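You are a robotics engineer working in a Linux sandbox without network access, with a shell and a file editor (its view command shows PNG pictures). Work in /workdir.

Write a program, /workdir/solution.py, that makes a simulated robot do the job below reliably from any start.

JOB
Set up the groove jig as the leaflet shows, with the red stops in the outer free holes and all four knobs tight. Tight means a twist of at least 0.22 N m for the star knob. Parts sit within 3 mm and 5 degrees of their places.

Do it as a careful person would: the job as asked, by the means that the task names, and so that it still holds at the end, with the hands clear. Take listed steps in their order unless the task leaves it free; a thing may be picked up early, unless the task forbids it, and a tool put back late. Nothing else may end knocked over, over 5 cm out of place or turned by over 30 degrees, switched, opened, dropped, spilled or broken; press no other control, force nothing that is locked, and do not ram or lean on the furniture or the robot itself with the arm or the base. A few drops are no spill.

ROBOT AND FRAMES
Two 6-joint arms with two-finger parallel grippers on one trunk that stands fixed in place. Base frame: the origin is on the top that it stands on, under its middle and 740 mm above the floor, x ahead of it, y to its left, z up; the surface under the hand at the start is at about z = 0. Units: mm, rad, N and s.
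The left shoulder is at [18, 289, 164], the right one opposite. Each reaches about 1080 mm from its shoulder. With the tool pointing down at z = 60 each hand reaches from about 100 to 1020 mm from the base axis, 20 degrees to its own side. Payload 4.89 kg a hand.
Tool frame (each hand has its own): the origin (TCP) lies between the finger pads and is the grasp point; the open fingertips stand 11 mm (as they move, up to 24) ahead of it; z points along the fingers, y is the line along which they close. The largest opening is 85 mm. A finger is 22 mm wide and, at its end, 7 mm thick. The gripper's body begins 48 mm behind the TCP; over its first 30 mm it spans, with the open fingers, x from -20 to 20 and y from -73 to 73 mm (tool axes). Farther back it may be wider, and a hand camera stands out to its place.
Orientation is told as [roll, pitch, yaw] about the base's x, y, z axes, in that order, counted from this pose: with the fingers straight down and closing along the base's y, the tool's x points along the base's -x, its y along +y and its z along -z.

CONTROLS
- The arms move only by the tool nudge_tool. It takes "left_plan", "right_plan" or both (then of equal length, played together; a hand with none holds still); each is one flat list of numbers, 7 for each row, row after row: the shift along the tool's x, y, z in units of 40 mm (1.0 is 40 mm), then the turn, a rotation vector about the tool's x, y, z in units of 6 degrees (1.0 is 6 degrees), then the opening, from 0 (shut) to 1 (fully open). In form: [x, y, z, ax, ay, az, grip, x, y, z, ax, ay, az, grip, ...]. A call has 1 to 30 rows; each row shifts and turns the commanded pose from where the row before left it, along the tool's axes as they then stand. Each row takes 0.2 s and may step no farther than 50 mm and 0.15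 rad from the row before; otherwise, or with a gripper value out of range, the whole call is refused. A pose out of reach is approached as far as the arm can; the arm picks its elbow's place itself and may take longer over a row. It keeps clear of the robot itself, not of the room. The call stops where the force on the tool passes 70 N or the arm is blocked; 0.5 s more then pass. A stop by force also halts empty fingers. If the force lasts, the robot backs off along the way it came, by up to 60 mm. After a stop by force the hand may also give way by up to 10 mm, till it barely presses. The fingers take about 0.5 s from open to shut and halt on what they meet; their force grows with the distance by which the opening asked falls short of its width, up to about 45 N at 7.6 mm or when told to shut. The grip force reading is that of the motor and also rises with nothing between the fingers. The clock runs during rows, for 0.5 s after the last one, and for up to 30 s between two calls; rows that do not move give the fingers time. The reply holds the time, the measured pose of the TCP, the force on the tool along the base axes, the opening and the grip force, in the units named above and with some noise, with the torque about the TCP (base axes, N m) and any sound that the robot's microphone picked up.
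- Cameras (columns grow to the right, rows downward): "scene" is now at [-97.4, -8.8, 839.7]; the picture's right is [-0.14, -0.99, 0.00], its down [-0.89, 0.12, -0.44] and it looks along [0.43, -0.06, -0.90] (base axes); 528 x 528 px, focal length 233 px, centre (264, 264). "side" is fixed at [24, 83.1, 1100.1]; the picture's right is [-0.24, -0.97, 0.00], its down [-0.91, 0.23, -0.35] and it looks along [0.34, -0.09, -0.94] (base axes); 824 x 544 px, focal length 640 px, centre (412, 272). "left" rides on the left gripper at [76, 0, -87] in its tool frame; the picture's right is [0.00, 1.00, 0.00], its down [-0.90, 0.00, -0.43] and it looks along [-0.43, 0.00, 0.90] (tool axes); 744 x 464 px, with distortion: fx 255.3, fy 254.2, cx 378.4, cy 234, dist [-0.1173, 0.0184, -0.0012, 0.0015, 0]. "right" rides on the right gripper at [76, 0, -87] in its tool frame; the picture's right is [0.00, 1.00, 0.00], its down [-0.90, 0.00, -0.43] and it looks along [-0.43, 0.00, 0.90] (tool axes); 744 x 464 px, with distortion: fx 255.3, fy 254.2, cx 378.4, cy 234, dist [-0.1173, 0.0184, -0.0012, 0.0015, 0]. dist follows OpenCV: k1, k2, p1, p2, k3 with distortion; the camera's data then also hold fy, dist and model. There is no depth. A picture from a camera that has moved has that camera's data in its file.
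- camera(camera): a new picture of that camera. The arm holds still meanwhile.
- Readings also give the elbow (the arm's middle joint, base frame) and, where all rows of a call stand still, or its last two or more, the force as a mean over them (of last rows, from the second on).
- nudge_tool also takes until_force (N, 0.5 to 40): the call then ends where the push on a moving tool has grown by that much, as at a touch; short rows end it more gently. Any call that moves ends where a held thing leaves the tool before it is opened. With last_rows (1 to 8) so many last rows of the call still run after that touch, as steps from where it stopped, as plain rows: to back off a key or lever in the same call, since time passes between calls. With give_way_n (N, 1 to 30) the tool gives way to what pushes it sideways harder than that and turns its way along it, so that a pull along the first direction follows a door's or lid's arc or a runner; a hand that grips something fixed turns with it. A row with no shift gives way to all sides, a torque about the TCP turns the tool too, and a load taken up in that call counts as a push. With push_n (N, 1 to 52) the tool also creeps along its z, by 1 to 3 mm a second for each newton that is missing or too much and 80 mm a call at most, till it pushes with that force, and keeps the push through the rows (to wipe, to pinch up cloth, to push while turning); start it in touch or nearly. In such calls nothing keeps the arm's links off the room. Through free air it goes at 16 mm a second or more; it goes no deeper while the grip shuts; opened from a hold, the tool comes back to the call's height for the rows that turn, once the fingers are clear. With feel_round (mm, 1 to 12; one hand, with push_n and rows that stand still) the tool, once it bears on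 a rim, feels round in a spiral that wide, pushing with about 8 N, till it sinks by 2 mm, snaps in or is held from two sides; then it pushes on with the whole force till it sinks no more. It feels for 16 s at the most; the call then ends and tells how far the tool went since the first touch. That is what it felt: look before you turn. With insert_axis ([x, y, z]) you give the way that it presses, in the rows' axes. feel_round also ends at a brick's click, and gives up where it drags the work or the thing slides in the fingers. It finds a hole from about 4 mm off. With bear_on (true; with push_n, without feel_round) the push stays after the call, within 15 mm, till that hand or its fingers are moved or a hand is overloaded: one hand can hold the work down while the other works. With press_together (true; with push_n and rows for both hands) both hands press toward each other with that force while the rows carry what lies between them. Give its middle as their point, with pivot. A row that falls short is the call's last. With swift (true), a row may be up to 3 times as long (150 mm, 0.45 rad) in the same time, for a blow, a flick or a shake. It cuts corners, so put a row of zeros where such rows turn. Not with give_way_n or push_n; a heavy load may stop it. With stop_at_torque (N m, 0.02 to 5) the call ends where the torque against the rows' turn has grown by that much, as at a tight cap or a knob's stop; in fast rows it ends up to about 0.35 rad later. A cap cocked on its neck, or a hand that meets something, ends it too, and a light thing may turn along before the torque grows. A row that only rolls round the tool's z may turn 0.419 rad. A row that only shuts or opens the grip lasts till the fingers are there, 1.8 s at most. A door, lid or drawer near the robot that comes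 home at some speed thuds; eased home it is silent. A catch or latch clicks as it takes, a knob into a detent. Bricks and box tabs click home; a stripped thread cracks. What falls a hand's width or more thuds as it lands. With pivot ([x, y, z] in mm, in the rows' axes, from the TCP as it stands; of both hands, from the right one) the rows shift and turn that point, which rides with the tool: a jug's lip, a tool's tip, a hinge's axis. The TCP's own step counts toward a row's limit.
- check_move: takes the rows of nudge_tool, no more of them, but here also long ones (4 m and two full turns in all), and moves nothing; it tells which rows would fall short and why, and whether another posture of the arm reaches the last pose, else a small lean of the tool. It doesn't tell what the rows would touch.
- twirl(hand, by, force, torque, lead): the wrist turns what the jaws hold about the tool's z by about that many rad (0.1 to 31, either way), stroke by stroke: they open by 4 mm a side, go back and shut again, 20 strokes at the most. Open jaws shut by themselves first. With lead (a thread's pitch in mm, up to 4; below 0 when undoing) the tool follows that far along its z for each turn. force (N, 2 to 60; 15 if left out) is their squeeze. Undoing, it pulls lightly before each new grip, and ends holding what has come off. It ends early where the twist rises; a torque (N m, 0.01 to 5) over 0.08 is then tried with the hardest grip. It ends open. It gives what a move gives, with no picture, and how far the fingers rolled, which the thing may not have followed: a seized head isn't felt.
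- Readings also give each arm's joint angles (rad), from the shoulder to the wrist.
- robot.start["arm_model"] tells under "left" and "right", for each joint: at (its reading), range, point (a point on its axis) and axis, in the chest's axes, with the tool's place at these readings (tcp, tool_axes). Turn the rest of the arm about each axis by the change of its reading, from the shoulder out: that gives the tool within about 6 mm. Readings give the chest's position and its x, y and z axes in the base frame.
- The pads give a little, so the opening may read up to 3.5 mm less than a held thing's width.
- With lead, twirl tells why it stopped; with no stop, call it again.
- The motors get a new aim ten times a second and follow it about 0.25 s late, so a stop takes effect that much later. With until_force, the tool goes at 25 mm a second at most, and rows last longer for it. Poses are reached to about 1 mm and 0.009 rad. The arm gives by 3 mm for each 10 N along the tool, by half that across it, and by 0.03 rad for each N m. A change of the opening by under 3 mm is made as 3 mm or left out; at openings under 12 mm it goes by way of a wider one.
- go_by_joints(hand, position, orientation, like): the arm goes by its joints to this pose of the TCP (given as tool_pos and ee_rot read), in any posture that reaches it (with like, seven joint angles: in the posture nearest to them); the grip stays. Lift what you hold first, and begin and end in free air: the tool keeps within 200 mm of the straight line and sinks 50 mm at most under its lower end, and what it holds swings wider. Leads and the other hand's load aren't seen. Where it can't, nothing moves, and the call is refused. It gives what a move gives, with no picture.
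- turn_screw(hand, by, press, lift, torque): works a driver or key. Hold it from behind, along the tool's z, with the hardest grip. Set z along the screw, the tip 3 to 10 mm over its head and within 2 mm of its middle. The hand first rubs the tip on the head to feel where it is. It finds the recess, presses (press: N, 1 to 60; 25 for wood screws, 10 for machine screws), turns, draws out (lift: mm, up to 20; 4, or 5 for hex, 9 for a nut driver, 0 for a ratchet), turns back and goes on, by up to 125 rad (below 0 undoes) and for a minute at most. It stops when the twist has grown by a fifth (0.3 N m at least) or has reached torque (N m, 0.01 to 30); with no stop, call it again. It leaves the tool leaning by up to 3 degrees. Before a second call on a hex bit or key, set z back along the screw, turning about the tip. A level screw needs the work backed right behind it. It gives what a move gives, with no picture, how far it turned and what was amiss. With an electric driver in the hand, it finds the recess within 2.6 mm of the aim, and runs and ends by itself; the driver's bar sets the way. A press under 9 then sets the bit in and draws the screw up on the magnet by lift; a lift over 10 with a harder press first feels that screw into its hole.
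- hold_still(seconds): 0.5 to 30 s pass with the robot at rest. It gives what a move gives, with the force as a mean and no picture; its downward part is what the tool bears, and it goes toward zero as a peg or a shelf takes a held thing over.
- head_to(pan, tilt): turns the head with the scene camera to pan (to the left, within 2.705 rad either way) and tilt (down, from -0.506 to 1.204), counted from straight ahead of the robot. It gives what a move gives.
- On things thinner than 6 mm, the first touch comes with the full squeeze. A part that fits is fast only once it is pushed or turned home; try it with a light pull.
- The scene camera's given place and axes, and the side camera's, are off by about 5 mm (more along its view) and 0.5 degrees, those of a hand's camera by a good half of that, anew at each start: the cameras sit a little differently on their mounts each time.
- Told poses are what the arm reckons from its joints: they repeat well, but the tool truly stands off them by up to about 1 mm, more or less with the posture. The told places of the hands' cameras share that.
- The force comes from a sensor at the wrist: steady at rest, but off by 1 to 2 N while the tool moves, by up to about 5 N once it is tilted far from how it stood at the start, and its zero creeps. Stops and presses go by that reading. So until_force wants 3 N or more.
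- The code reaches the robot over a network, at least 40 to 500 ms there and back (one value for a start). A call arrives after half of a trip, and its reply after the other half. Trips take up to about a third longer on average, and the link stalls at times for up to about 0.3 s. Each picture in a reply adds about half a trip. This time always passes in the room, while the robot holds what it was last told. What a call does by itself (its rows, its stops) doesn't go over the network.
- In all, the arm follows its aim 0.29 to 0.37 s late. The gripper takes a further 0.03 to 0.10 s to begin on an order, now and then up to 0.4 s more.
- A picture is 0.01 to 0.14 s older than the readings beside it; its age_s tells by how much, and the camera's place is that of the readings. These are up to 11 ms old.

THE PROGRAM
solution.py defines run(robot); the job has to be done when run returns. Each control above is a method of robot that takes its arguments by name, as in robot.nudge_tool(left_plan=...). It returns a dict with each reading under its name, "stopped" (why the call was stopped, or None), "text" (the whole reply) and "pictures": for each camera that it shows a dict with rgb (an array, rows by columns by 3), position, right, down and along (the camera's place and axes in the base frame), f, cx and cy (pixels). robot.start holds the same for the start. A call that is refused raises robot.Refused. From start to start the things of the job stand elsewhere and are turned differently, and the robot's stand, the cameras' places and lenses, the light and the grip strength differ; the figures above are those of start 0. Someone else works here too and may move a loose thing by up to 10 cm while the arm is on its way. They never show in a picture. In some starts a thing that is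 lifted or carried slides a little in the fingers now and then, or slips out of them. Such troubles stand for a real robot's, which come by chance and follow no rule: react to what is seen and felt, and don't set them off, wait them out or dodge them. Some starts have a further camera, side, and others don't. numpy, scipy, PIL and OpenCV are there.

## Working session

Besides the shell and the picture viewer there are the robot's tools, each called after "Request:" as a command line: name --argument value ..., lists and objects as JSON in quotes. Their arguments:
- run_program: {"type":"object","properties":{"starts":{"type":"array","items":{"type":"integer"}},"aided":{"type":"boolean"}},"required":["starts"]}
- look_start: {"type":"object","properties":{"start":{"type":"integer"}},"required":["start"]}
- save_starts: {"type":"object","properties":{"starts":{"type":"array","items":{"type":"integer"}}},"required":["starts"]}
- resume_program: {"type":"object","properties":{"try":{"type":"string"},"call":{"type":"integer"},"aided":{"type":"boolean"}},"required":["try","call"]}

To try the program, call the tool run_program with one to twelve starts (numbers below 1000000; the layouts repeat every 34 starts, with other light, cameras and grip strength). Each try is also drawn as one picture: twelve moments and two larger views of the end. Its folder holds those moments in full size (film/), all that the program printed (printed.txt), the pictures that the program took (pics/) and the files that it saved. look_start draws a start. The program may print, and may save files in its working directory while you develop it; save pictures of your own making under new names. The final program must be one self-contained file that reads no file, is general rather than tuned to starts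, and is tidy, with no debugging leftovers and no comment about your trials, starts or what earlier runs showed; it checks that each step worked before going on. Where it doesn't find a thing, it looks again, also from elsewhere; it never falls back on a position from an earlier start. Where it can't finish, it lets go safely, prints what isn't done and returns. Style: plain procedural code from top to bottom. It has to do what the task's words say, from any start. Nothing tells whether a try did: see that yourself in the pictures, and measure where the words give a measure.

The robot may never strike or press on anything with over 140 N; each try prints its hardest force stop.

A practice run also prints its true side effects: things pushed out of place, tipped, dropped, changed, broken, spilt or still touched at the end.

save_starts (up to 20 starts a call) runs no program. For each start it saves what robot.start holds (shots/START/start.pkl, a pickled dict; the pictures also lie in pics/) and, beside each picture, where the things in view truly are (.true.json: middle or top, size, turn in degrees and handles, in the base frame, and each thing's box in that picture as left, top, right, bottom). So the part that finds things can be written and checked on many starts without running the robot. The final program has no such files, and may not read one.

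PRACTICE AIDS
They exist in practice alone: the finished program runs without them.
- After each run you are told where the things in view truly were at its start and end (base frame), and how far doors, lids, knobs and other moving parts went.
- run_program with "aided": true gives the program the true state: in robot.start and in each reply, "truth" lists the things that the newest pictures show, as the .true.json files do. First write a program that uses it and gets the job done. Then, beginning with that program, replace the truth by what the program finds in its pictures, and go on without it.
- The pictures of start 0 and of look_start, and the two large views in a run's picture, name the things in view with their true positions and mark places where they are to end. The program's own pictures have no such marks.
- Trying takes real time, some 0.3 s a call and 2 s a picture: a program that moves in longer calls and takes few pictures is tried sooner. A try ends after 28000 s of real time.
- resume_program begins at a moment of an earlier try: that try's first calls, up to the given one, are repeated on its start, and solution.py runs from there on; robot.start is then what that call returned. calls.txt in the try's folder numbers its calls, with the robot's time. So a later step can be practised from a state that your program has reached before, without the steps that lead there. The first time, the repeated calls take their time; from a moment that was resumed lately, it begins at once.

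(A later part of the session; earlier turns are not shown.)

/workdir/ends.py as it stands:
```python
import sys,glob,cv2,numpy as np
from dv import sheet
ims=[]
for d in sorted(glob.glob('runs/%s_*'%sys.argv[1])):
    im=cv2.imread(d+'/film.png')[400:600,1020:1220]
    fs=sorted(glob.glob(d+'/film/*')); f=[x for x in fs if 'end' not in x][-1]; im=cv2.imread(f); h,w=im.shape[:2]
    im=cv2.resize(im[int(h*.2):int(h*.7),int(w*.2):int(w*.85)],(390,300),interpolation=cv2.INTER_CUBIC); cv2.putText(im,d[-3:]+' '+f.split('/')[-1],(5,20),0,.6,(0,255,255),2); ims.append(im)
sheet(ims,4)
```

Request:
run_program --starts '[420,421,422,423,424,425,426,427,428,429,430,431]'

```text
start 420: the program ran to its end; ended at 1510 s after 522 calls; force stops 0; side effects: none; picture: runs/036_start420/film.png
truly, at the start (base frame, mm): drawer front middle [281.0, 487.0, 9.0], turned 20.0 degrees; jig batten middle [143.0, -19.0, 10.0], turned 34.0 degrees; guide rail middle [367.0, 277.0, 5.0], turned -2.0 degrees; end stop middle [546.0, -236.0, 26.0], turned -90.0 degrees; index pin middle [456.0, -434.0, 29.0], turned 4.0 degrees; jig batten middle [256.0, -235.0, 10.0], turned -56.0 degrees; guide rail middle [386.0, 338.0, 5.0], turned 0.0 degrees; end stop middle [546.0, -286.0, 26.0], turned -90.0 degrees; index pin middle [393.0, -236.0, 29.0], turned 81.0 degrees; star knob middle [252.0, -410.0, 12.0], turned -87.0 degrees; star knob middle [522.0, -419.0, 12.0], turned 166.0 degrees; star knob middle [245.0, -482.0, 12.0], turned -51.0 degrees; star knob middle [598.0, -468.0, 12.0], turned -44.0 degrees; leaflet middle [633.0, 24.0, 133.0], turned -90.0 degrees
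truly, at the end (base frame, mm): drawer front middle [396.0, 24.0, 27.0], turned 90.0 degrees; jig batten middle [396.0, 174.0, 27.0], turned -90.0 degrees; guide rail middle [457.0, 23.0, 42.0], turned -90.0 degrees; end stop middle [395.0, -68.0, 50.0], turned -90.0 degrees; index pin middle [396.0, -93.0, 37.0], turned 70.0 degrees; jig batten middle [397.0, -126.0, 27.0], turned -90.0 degrees; guide rail middle [333.0, 23.0, 42.0], turned -90.0 degrees; end stop middle [396.0, 115.0, 50.0], turned -90.0 degrees; index pin middle [396.0, 141.0, 37.0], turned 125.0 degrees; star knob middle [458.0, -126.0, 59.0], turned -93.0 degrees; star knob middle [458.0, 174.0, 59.0], turned -142.0 degrees; star knob middle [334.0, -126.0, 59.0], turned -3.0 degrees; star knob middle [334.0, 174.0, 59.0], turned 37.0 degrees
The jig is set up, with all four knobs tight.

start 421: the program ran to its end; ended at 1480 s after 609 calls; force stops 0; side effects: none; picture: runs/036_start421/film.png
truly, at the start (base frame, mm): drawer front middle [525.0, 376.0, 9.0], turned 4.0 degrees; jig batten middle [295.0, -294.0, 10.0], turned -104.0 degrees; guide rail middle [347.0, 173.0, 5.0], turned -10.0 degrees; end stop middle [546.0, -336.0, 26.0], turned -90.0 degrees; index pin middle [384.0, -555.0, 29.0], turned -49.0 degrees; jig batten middle [282.0, -386.0, 10.0], turned -88.0 degrees; guide rail middle [438.0, 286.0, 5.0], turned 175.0 degrees; end stop middle [546.0, -386.0, 26.0], turned -90.0 degrees; index pin middle [387.0, -609.0, 29.0], turned -173.0 degrees; star knob middle [246.0, -571.0, 12.0], turned -47.0 degrees; star knob middle [432.0, -470.0, 12.0], turned -99.0 degrees; star knob middle [146.0, -488.0, 12.0], turned -23.0 degrees;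 star knob middle [440.0, -596.0, 12.0], turned 74.0 degrees; leaflet middle [633.0, -76.0, 133.0], turned -90.0 degrees
truly, at the end (base frame, mm): drawer front middle [397.0, -76.0, 27.0], turned -90.0 degrees; jig batten middle [396.0, -226.0, 27.0], turned -90.0 degrees; guide rail middle [333.0, -76.0, 42.0], turned -90.0 degrees; end stop middle [396.0, -168.0, 50.0], turned -90.0 degrees; index pin middle [396.0, 41.0, 37.0], turned -8.0 degrees; jig batten middle [395.0, 74.0, 27.0], turned -90.0 degrees; guide rail middle [457.0, -75.0, 42.0], turned 90.0 degrees; end stop middle [396.0, 16.0, 50.0], turned -90.0 degrees; index pin middle [396.0, -192.0, 37.0], turned -94.0 degrees; star knob middle [458.0, -226.0, 59.0], turned 147.0 degrees; star knob middle [458.0, 74.0, 59.0], turned -81.0 degrees; star knob middle [334.0, -226.0, 59.0], turned 65.0 degrees; star knob middle [334.0, 74.0, 59.0], turned -4.0 degrees
Trying again: the pin slipped out of the right hand.
The jig is set up, with all four knobs tight.

start 422: the program ran to its end; ended at 1699 s after 523 calls; force stops 0; side effects: none; picture: runs/036_start422/film.png
truly, at the start (base frame, mm): drawer front middle [516.0, 440.0, 9.0], turned -16.0 degrees; jig batten middle [147.0, -105.0, 10.0], turned 65.0 degrees; guide rail middle [382.0, 273.0, 5.0], turned 1.0 degrees; end stop middle [658.0, -363.0, 13.0], turned 158.0 degrees; index pin middle [272.0, -340.0, 29.0], turned -19.0 degrees; jig batten middle [202.0, -312.0, 10.0], turned 169.0 degrees; guide rail middle [386.0, 338.0, 5.0], turned 0.0 degrees; end stop middle [530.0, -399.0, 13.0], turned 94.0 degrees; index pin middle [492.0, -208.0, 29.0], turned -128.0 degrees; star knob middle [347.0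, -371.0, 12.0], turned 131.0 degrees; star knob middle [447.0, -522.0, 12.0], turned -78.0 degrees; star knob middle [330.0, -521.0, 12.0], turned -29.0 degrees; star knob middle [573.0, -456.0, 12.0], turned 48.0 degrees; leaflet middle [627.0, 18.0, 133.0], turned -89.0 degrees
truly, at the end (base frame, mm): drawer front middle [396.0, 24.0, 27.0], turned -90.0 degrees; jig batten middle [395.0, 175.0, 27.0], turned -90.0 degrees; guide rail middle [457.0, 24.0, 42.0], turned -90.0 degrees; end stop middle [395.0, -68.0, 50.0], turned 90.0 degrees; index pin middle [396.0, -93.0, 37.0], turned 5.0 degrees; jig batten middle [397.0, -126.0, 27.0], turned 90.0 degrees; guide rail middle [333.0, 24.0, 42.0], turned -90.0 degrees; end stop middle [396.0, 116.0, 50.0], turned 90.0 degrees; index pin middle [396.0, 141.0, 37.0], turned -101.0 degrees; star knob middle [458.0, 174.0, 59.0], turned 153.0 degrees; star knob middle [458.0, -126.0, 59.0], turned 7.0 degrees; star knob middle [334.0, 174.0, 59.0], turned 36.0 degrees; star knob middle [334.0, -126.0, 59.0], turned 125.0 degrees
Trying again: the knob slipped out of the right hand.
The jig is set up, with all four knobs tight.

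start 423: the program ran to its end; ended at 1516 s after 555 calls; force stops 0; side effects: none; picture: runs/036_start423/film.png
truly, at the start (base frame, mm): drawer front middle [374.0, 508.0, 9.0], turned 166.0 degrees; jig batten middle [491.0, -347.0, 10.0], turned -84.0 degrees; guide rail middle [299.0, 332.0, 5.0], turned 1.0 degrees; end stop middle [496.0, -186.0, 26.0], turned -90.0 degrees; index pin middle [436.0, -28.0, 27.0], turned -93.0 degrees; jig batten middle [307.0, -151.0, 10.0], turned -98.0 degrees; guide rail middle [336.0, 388.0, 5.0], turned 0.0 degrees; end stop middle [496.0, -236.0, 26.0], turned -90.0 degrees; index pin middle [237.0, -315.0, 29.0], turned 160.0 degrees; star knob middle [101.0, -278.0, 12.0], turned 12.0 degrees; star knob middle [316.0, -319.0, 12.0], turned 11.0 degrees; star knob middle [279.0, -487.0, 12.0], turned -16.0 degrees; star knob middle [397.0, -434.0, 12.0], turned -20.0 degrees; leaflet middle [583.0, 74.0, 133.0], turned -90.0 degrees
truly, at the end (base frame, mm): drawer front middle [346.0, 75.0, 27.0], turned 90.0 degrees; jig batten middle [347.0, -76.0, 27.0], turned -90.0 degrees; guide rail middle [283.0, 75.0, 42.0], turned -90.0 degrees; end stop middle [346.0, -17.0, 50.0], turned -90.0 degrees; index pin middle [346.0, -43.0, 37.0], turned 51.0 degrees; jig batten middle [345.0, 225.0, 27.0], turned -90.0 degrees; guide rail middle [407.0, 75.0, 42.0], turned -90.0 degrees; end stop middle [345.0, 167.0, 50.0], turned -90.0 degrees; index pin middle [346.0, 191.0, 37.0], turned -174.0 degrees; star knob middle [408.0, -76.0, 59.0], turned -24.0 degrees; star knob middle [408.0, 224.0, 59.0], turned 38.0 degrees; star knob middle [284.0, 224.0, 59.0], turned -23.0 degrees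; star knob middle [284.0, -76.0, 59.0], turned 37.0 degrees
The jig is set up, with all four knobs tight.

start 424: the program ran to its end; ended at 1359 s after 514 calls; force stops 0; side effects: none; picture: runs/036_start424/film.png
truly, at the start (base frame, mm): drawer front middle [415.0, 447.0, 9.0], turned 10.0 degrees; jig batten middle [147.0, -176.0, 10.0], turned -137.0 degrees; guide rail middle [218.0, 220.0, 5.0], turned -8.0 degrees; end stop middle [496.0, -286.0, 26.0], turned -90.0 degrees; index pin middle [612.0, -471.0, 29.0], turned 73.0 degrees; jig batten middle [236.0, -327.0, 10.0], turned 80.0 degrees; guide rail middle [337.0, 305.0, 5.0], turned 178.0 degrees; end stop middle [496.0, -336.0, 26.0], turned -90.0 degrees; index pin middle [456.0, -137.0, 29.0], turned -1.0 degrees; star knob middle [300.0, -395.0, 12.0], turned -90.0 degrees; star knob middle [468.0, -471.0, 12.0], turned 161.0 degrees; star knob middle [405.0, -570.0, 12.0], turned 35.0 degrees; star knob middle [389.0, -449.0, 12.0], turned 27.0 degrees; leaflet middle [583.0, -26.0, 133.0], turned -90.0 degrees
truly, at the end (base frame, mm): drawer front middle [346.0, -26.0, 27.0], turned -90.0 degrees; jig batten middle [346.0, 125.0, 27.0], turned 90.0 degrees; guide rail middle [283.0, -25.0, 42.0], turned -90.0 degrees; end stop middle [345.0, -117.0, 50.0], turned -90.0 degrees; index pin middle [346.0, -143.0, 37.0], turned 119.0 degrees; jig batten middle [347.0, -177.0, 27.0], turned 90.0 degrees; guide rail middle [407.0, -26.0, 42.0], turned 90.0 degrees; end stop middle [346.0, 66.0, 50.0], turned -90.0 degrees; index pin middle [346.0, 91.0, 37.0], turned 30.0 degrees; star knob middle [408.0, -176.0, 59.0], turned -83.0 degrees; star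 knob middle [408.0, 124.0, 59.0], turned -144.0 degrees; star knob middle [284.0, -176.0, 59.0], turned 96.0 degrees; star knob middle [284.0, 124.0, 59.0], turned 62.0 degrees
Trying again: the batten does not lie as it was thought to.
The jig is set up, with all four knobs tight.

start 425: the program ran to its end; ended at 1533 s after 592 calls; force stops 0; side effects: none; picture: runs/036_start425/film.png
truly, at the start (base frame, mm): drawer front middle [170.0, 253.0, 9.0], turned 178.0 degrees; jig batten middle [260.0, -333.0, 10.0], turned -92.0 degrees; guide rail middle [336.0, 119.0, 5.0], turned 0.0 degrees; end stop middle [496.0, -386.0, 26.0], turned -90.0 degrees; index pin middle [460.0, -578.0, 29.0], turned -124.0 degrees; jig batten middle [289.0, -449.0, 10.0], turned 47.0 degrees; guide rail middle [336.0, 188.0, 5.0], turned 0.0 degrees; end stop middle [496.0, -436.0, 26.0], turned -90.0 degrees; index pin middle [374.0, -551.0, 29.0], turned -88.0 degrees; star knob middle [522.0, -610.0, 12.0], turned 165.0 degrees; star knob middle [329.0, -677.0, 12.0], turned 96.0 degrees; star knob middle [157.0, -650.0, 12.0], turned 158.0 degrees; star knob middle [587.0, -554.0, 12.0], turned 119.0 degrees; leaflet middle [556.0, -147.0, 133.0], turned -90.0 degrees
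truly, at the end (base frame, mm): drawer front middle [346.0, -126.0, 27.0], turned 90.0 degrees; jig batten middle [346.0, -276.0, 27.0], turned -90.0 degrees; guide rail middle [283.0, -126.0, 42.0], turned -90.0 degrees; end stop middle [345.0, -218.0, 50.0], turned -90.0 degrees; index pin middle [347.0, -243.0, 37.0], turned -79.0 degrees; jig batten middle [346.0, 24.0, 27.0], turned 90.0 degrees; guide rail middle [408.0, -127.0, 42.0], turned -90.0 degrees; end stop middle [345.0, -35.0, 50.0], turned -90.0 degrees; index pin middle [346.0, -9.0, 37.0], turned 14.0 degrees; star knob middle [408.0, 24.0, 59.0], turned -145.0 degrees; star knob middle [408.0, -276.0, 59.0], turned 158.0 degrees; star knob middle [284.0, -276.0, 59.0], turned -144.0 degrees; star knob middle [284.0, 24.0, 59.0], turned 177.0 degrees; leaflet middle [556.0, -147.0, 133.0], turned -90.0 degrees
Trying again: the stop does not go in.
The jig is set up, with all four knobs tight.

start 426: the program ran to its end; ended at 1414 s after 545 calls; force stops 0; side effects: none; picture: runs/036_start426/film.png
truly, at the start (base frame, mm): drawer front middle [448.0, 502.0, 9.0], turned -28.0 degrees; jig batten middle [225.0, -148.0, 10.0], turned -120.0 degrees; guide rail middle [342.0, 256.0, 5.0], turned -7.0 degrees; end stop middle [546.0, -236.0, 26.0], turned -90.0 degrees; index pin middle [420.0, -438.0, 29.0], turned 124.0 degrees; jig batten middle [360.0, -262.0, 10.0], turned -88.0 degrees; guide rail middle [433.0, 350.0, 5.0], turned 4.0 degrees; end stop middle [546.0, -286.0, 26.0], turned -90.0 degrees; index pin middle [327.0, -482.0, 29.0], turned 75.0 degrees; star knob middle [190.0, -338.0, 12.0], turned -21.0 degrees; star knob middle [543.0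, -473.0, 12.0], turned 77.0 degrees; star knob middle [263.0, -350.0, 12.0], turned -176.0 degrees; star knob middle [213.0, -403.0, 12.0], turned -5.0 degrees; leaflet middle [633.0, 24.0, 133.0], turned -90.0 degrees
truly, at the end (base frame, mm): drawer front middle [396.0, 24.0, 27.0], turned -90.0 degrees; jig batten middle [396.0, -126.0, 27.0], turned -90.0 degrees; guide rail middle [457.0, 24.0, 42.0], turned -90.0 degrees; end stop middle [396.0, -68.0, 50.0], turned -90.0 degrees; index pin middle [396.0, -93.0, 37.0], turned 172.0 degrees; jig batten middle [396.0, 174.0, 27.0], turned -90.0 degrees; guide rail middle [333.0, 24.0, 42.0], turned -90.0 degrees; end stop middle [395.0, 116.0, 50.0], turned -90.0 degrees; index pin middle [396.0, 141.0, 37.0], turned 148.0 degrees; star knob middle [458.0, 174.0, 59.0], turned -26.0 degrees; star knob middle [334.0, -126.0, 59.0], turned 124.0 degrees; star knob middle [334.0, 174.0, 59.0], turned -143.0 degrees; star knob middle [458.0, -126.0, 59.0], turned 3.0 degrees
The jig is set up, with all four knobs tight.

start 427: the program ran to its end; ended at 1698 s after 610 calls; force stops 0; side effects: none; picture: runs/036_start427/film.png
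truly, at the start (base frame, mm): drawer front middle [318.0, 525.0, 9.0], turned -11.0 degrees; jig batten middle [173.0, 143.0, 10.0], turned -3.0 degrees; guide rail middle [221.0, 283.0, 5.0], turned 4.0 degrees; end stop middle [496.0, -186.0, 26.0], turned -90.0 degrees; index pin middle [264.0, -194.0, 29.0], turned 167.0 degrees; jig batten middle [211.0, -378.0, 10.0], turned 26.0 degrees; guide rail middle [340.0, 372.0, 5.0], turned -4.0 degrees; end stop middle [496.0, -236.0, 26.0], turned -90.0 degrees; index pin middle [437.0, -402.0, 29.0], turned 170.0 degrees; star knob middle [345.0, -359.0, 12.0], turned 17.0 degrees; star knob middle [337.0, -233.0, 12.0], turned 35.0 degrees; star knob middle [624.0, -331.0, 12.0], turned -155.0 degrees; star knob middle [501.0, -469.0, 12.0], turned -126.0 degrees; leaflet middle [566.0, 68.0, 133.0], turned -88.0 degrees
truly, at the end (base frame, mm): drawer front middle [346.0, 74.0, 27.0], turned 90.0 degrees; jig batten middle [345.0, 224.0, 27.0], turned 90.0 degrees; guide rail middle [283.0, 75.0, 42.0], turned -90.0 degrees; end stop middle [345.0, -17.0, 50.0], turned -90.0 degrees; index pin middle [346.0, 191.0, 37.0], turned -152.0 degrees; jig batten middle [346.0, -75.0, 27.0], turned -90.0 degrees; guide rail middle [407.0, 75.0, 42.0], turned -90.0 degrees; end stop middle [345.0, 167.0, 50.0], turned -90.0 degrees; index pin middle [346.0, -43.0, 37.0], turned -98.0 degrees; star knob middle [408.0, -76.0, 59.0], turned 37.0 degrees; star knob middle [408.0, 224.0, 59.0], turned 38.0 degrees; star knob middle [284.0, 224.0, 59.0], turned -117.0 degrees; star knob middle [284.0, -76.0, 59.0], turned -113.0 degrees
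Trying again: the right hand found no way with the batten.
Trying again: the knob does not lie as it was thought to.
The jig is set up, with all four knobs tight.

start 428: the program ran to its end; ended at 1504 s after 512 calls; force stops 0; side effects: none; picture: runs/036_start428/film.png
truly, at the start (base frame, mm): drawer front middle [431.0, 541.0, 9.0], turned -36.0 degrees; jig batten middle [243.0, -120.0, 10.0], turned -113.0 degrees; guide rail middle [331.0, 306.0, 5.0], turned 8.0 degrees; end stop middle [546.0, -186.0, 26.0], turned -90.0 degrees; index pin middle [641.0, -308.0, 29.0], turned 15.0 degrees; jig batten middle [278.0, -261.0, 10.0], turned -75.0 degrees; guide rail middle [386.0, 388.0, 5.0], turned 0.0 degrees; end stop middle [546.0, -236.0, 26.0], turned -90.0 degrees; index pin middle [327.0, -332.0, 29.0], turned -90.0 degrees; star knob middle [403.0, -370.0, 12.0], turned 111.0 degrees; star knob middle [616.0, -365.0, 12.0], turned -54.0 degrees; star knob middle [413.0, -468.0, 12.0], turned 155.0 degrees; star knob middle [498.0, -391.0, 12.0], turned -29.0 degrees; leaflet middle [633.0, 74.0, 133.0], turned -90.0 degrees
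truly, at the end (base frame, mm): drawer front middle [396.0, 75.0, 27.0], turned -90.0 degrees; jig batten middle [396.0, 224.0, 27.0], turned -90.0 degrees; guide rail middle [457.0, 75.0, 42.0], turned -90.0 degrees; end stop middle [396.0, -17.0, 50.0], turned -90.0 degrees; index pin middle [396.0, -42.0, 37.0], turned 45.0 degrees; jig batten middle [396.0, -76.0, 27.0], turned -90.0 degrees; guide rail middle [333.0, 75.0, 42.0], turned -90.0 degrees; end stop middle [396.0, 166.0, 50.0], turned -90.0 degrees; index pin middle [396.0, 191.0, 37.0], turned -23.0 degrees; star knob middle [458.0, 224.0, 59.0], turned 155.0 degrees; star knob middle [334.0, 224.0, 59.0], turned -23.0 degrees; star knob middle [334.0, -76.0, 59.0], turned 154.0 degrees; star knob middle [458.0, -76.0, 59.0], turned 6.0 degrees
The jig is set up, with all four knobs tight.

start 429: the program ran to its end; ended at 1463 s after 561 calls; force stops 0; side effects: none; picture: runs/036_start429/film.png
truly, at the start (base frame, mm): drawer front middle [387.0, 529.0, 9.0], turned 5.0 degrees; jig batten middle [337.0, -187.0, 10.0], turned -82.0 degrees; guide rail middle [323.0, 252.0, 5.0], turned 5.0 degrees; end stop middle [546.0, -236.0, 26.0], turned -90.0 degrees; index pin middle [277.0, -483.0, 29.0], turned -3.0 degrees; jig batten middle [320.0, -257.0, 10.0], turned -86.0 degrees; guide rail middle [344.0, 374.0, 5.0], turned 4.0 degrees; end stop middle [546.0, -286.0, 26.0], turned -90.0 degrees; index pin middle [520.0, -482.0, 29.0], turned 43.0 degrees; star knob middle [430.0, -503.0, 12.0], turned 44.0 degrees; star knob middle [158.0, -369.0, 12.0], turned 99.0 degrees; star knob middle [386.0, -419.0, 12.0], turned -140.0 degrees; star knob middle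 [593.0, -442.0, 12.0], turned -22.0 degrees; leaflet middle [626.0, 59.0, 133.0], turned -89.0 degrees
truly, at the end (base frame, mm): drawer front middle [395.0, 24.0, 27.0], turned -90.0 degrees; jig batten middle [396.0, -127.0, 27.0], turned -90.0 degrees; guide rail middle [457.0, 25.0, 42.0], turned -90.0 degrees; end stop middle [396.0, -67.0, 50.0], turned -90.0 degrees; index pin middle [396.0, 142.0, 37.0], turned 70.0 degrees; jig batten middle [396.0, 175.0, 27.0], turned -90.0 degrees; guide rail middle [334.0, 25.0, 42.0], turned -90.0 degrees; end stop middle [395.0, 117.0, 50.0], turned -90.0 degrees; index pin middle [396.0, -93.0, 37.0], turned 106.0 degrees; star knob middle [334.0, -126.0, 59.0], turned 68.0 degrees; star knob middle [458.0, -126.0, 59.0], turned 127.0 degrees; star knob middle [458.0, 174.0, 59.0], turned -81.0 degrees; star knob middle [334.0, 174.0, 59.0], turned 65.0 degrees
The jig is set up, with all four knobs tight.

start 430: the program ran to its end; ended at 1697 s after 609 calls; force stops 0; side effects: none; picture: runs/036_start430/film.png
truly, at the start (base frame, mm): drawer front middle [298.0, 453.0, 9.0], turned -9.0 degrees; jig batten middle [286.0, -219.0, 10.0], turned -94.0 degrees; guide rail middle [431.0, 272.0, 5.0], turned -180.0 degrees; end stop middle [427.0, -188.0, 9.0], turned 89.0 degrees; index pin middle [449.0, -209.0, 29.0], turned 7.0 degrees; jig batten middle [266.0, -311.0, 10.0], turned -85.0 degrees; guide rail middle [376.0, 347.0, 5.0], turned -2.0 degrees; end stop middle [546.0, -286.0, 26.0], turned -90.0 degrees; index pin middle [409.0, -308.0, 29.0], turned 36.0 degrees; star knob middle [384.0, -425.0, 12.0], turned -50.0 degrees; star knob middle [470.0, -450.0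, 12.0], turned 134.0 degrees; star knob middle [233.0, -463.0, 12.0], turned 34.0 degrees; star knob middle [449.0, -516.0, 12.0], turned 134.0 degrees; leaflet middle [633.0, 24.0, 133.0], turned -90.0 degrees
truly, at the end (base frame, mm): drawer front middle [396.0, 23.0, 27.0], turned -90.0 degrees; jig batten middle [396.0, -127.0, 27.0], turned -90.0 degrees; guide rail middle [333.0, 24.0, 42.0], turned 90.0 degrees; end stop middle [396.0, -68.0, 50.0], turned -90.0 degrees; index pin middle [396.0, 140.0, 37.0], turned 45.0 degrees; jig batten middle [396.0, 174.0, 27.0], turned -90.0 degrees; guide rail middle [457.0, 24.0, 42.0], turned -90.0 degrees; end stop middle [396.0, 115.0, 50.0], turned -90.0 degrees; index pin middle [396.0, -93.0, 37.0], turned 77.0 degrees; star knob middle [458.0, 174.0, 59.0], turned 7.0 degrees; star knob middle [334.0, 174.0, 59.0], turned -180.0 degrees; star knob middle [458.0, -126.0, 59.0], turned 127.0 degrees; star knob middle [334.0, -126.0, 59.0], turned 178.0 degrees
Trying again: the batten does not lie as it was thought to.
Trying again: the batten slipped out of the right hand.
Trying again: the rail slipped out of the left hand.
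The jig is set up, with all four knobs tight.

start 431: the program ran to its end; ended at 1578 s after 629 calls; force stops 0; side effects: none; picture: runs/036_start431/film.png
truly, at the start (base frame, mm): drawer front middle [491.0, 504.0, 9.0], turned -176.0 degrees; jig batten middle [224.0, -145.0, 10.0], turned -102.0 degrees; guide rail middle [247.0, 311.0, 5.0], turned 6.0 degrees; end stop middle [496.0, -186.0, 26.0], turned -90.0 degrees; index pin middle [344.0, -383.0, 29.0], turned -94.0 degrees; jig batten middle [270.0, -221.0, 10.0], turned -88.0 degrees; guide rail middle [365.0, 410.0, 5.0], turned -2.0 degrees; end stop middle [496.0, -236.0, 26.0], turned -90.0 degrees; index pin middle [620.0, -200.0, 29.0], turned 144.0 degrees; star knob middle [464.0, -401.0, 12.0], turned -126.0 degrees; star knob middle [180.0, -309.0, 12.0], turned -146.0 degrees; star knob middle [229.0, -447.0, 12.0], turned 168.0 degrees; star knob middle [246.0, -320.0, 12.0], turned -49.0 degrees; leaflet middle [548.0, 62.0, 133.0], turned -90.0 degrees
truly, at the end (base frame, mm): drawer front middle [346.0, 74.0, 27.0], turned 90.0 degrees; jig batten middle [346.0, -76.0, 27.0], turned -90.0 degrees; guide rail middle [283.0, 74.0, 42.0], turned -90.0 degrees; end stop middle [345.0, -18.0, 50.0], turned 90.0 degrees; index pin middle [346.0, 191.0, 37.0], turned -21.0 degrees; jig batten middle [346.0, 224.0, 27.0], turned -90.0 degrees; guide rail middle [407.0, 73.0, 42.0], turned -90.0 degrees; end stop middle [345.0, 166.0, 50.0], turned -90.0 degrees; index pin middle [346.0, -43.0, 37.0], turned 131.0 degrees; star knob middle [284.0, 224.0, 59.0], turned -22.0 degrees; star knob middle [408.0, 224.0, 59.0], turned -118.0 degrees; star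 knob middle [408.0, -76.0, 59.0], turned -179.0 degrees; star knob middle [284.0, -76.0, 59.0], turned -54.0 degrees
Trying again: the right hand found no way to the pin.
Trying again: the right hand found no way to the pin.
Trying again: the rail slipped out of the left hand.
Trying again: the stop slipped out of the right hand.
The jig is set up, with all four knobs tight.
```

```bash
cd /workdir; cmp solution.py old/final_v1.py && echo same; python3 ends.py 036 && echo ok
```

```text
same
ok
```

View /workdir/pics/a.png

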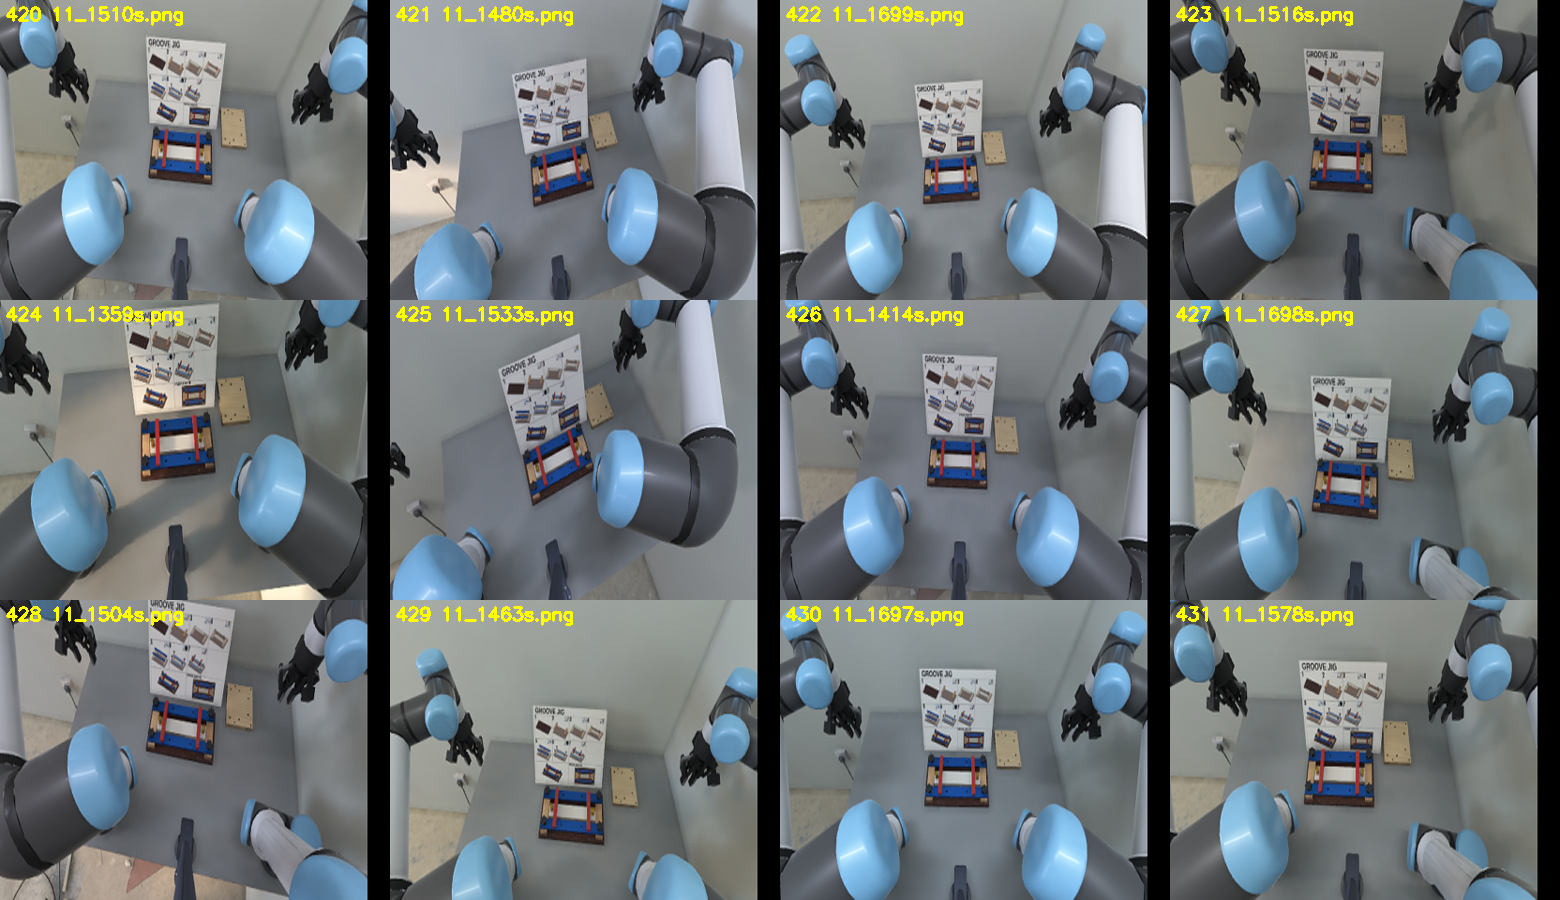

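```bash
cd /workdir && cmp solution.py old/final_v1.py && wc -l solution.py && cat ends.py
```

```text
2238 solution.py
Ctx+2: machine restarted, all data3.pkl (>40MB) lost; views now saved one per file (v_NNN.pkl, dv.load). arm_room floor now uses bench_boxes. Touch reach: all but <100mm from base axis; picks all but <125
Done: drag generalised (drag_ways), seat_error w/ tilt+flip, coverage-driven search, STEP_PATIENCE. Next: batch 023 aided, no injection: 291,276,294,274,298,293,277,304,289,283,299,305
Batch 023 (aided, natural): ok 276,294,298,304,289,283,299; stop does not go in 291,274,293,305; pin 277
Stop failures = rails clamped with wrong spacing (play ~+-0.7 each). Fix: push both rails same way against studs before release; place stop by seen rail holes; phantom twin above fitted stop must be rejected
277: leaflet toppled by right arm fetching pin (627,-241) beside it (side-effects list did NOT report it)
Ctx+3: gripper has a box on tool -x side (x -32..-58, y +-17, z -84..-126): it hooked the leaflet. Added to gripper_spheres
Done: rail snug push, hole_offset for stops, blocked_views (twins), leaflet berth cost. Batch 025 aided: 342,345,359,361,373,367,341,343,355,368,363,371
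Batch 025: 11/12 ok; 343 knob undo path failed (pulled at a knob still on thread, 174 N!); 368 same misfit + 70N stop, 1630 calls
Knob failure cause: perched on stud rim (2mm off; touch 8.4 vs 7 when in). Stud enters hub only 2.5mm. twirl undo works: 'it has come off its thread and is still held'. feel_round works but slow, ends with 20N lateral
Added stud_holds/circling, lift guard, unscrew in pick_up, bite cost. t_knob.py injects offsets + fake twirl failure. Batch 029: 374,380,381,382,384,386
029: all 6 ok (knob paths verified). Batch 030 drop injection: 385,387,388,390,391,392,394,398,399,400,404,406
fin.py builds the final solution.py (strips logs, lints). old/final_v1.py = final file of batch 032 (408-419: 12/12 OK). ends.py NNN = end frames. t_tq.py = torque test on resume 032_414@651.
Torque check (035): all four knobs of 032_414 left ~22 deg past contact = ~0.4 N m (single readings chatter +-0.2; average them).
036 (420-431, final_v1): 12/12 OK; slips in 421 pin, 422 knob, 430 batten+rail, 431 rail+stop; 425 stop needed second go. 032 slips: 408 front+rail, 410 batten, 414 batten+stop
import sys,glob,cv2,numpy as np
from dv import sheet
ims=[]
for d in sorted(glob.glob('runs/%s_*'%sys.argv[1])):
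    im=cv2.imread(d+'/film.png')[400:600,1020:1220]
    fs=sorted(glob.glob(d+'/film/*')); f=[x for x in fs if 'end' not in x][-1]; im=cv2.imread(f); h,w=im.shape[:2]
    im=cv2.resize(im[int(h*.2):int(h*.7),int(w*.2):int(w*.85)],(390,300),interpolation=cv2.INTER_CUBIC); cv2.putText(im,d[-3:]+' '+f.split('/')[-1],(5,20),0,.6,(0,255,255),2); ims.append(im)
sheet(ims,4)
```

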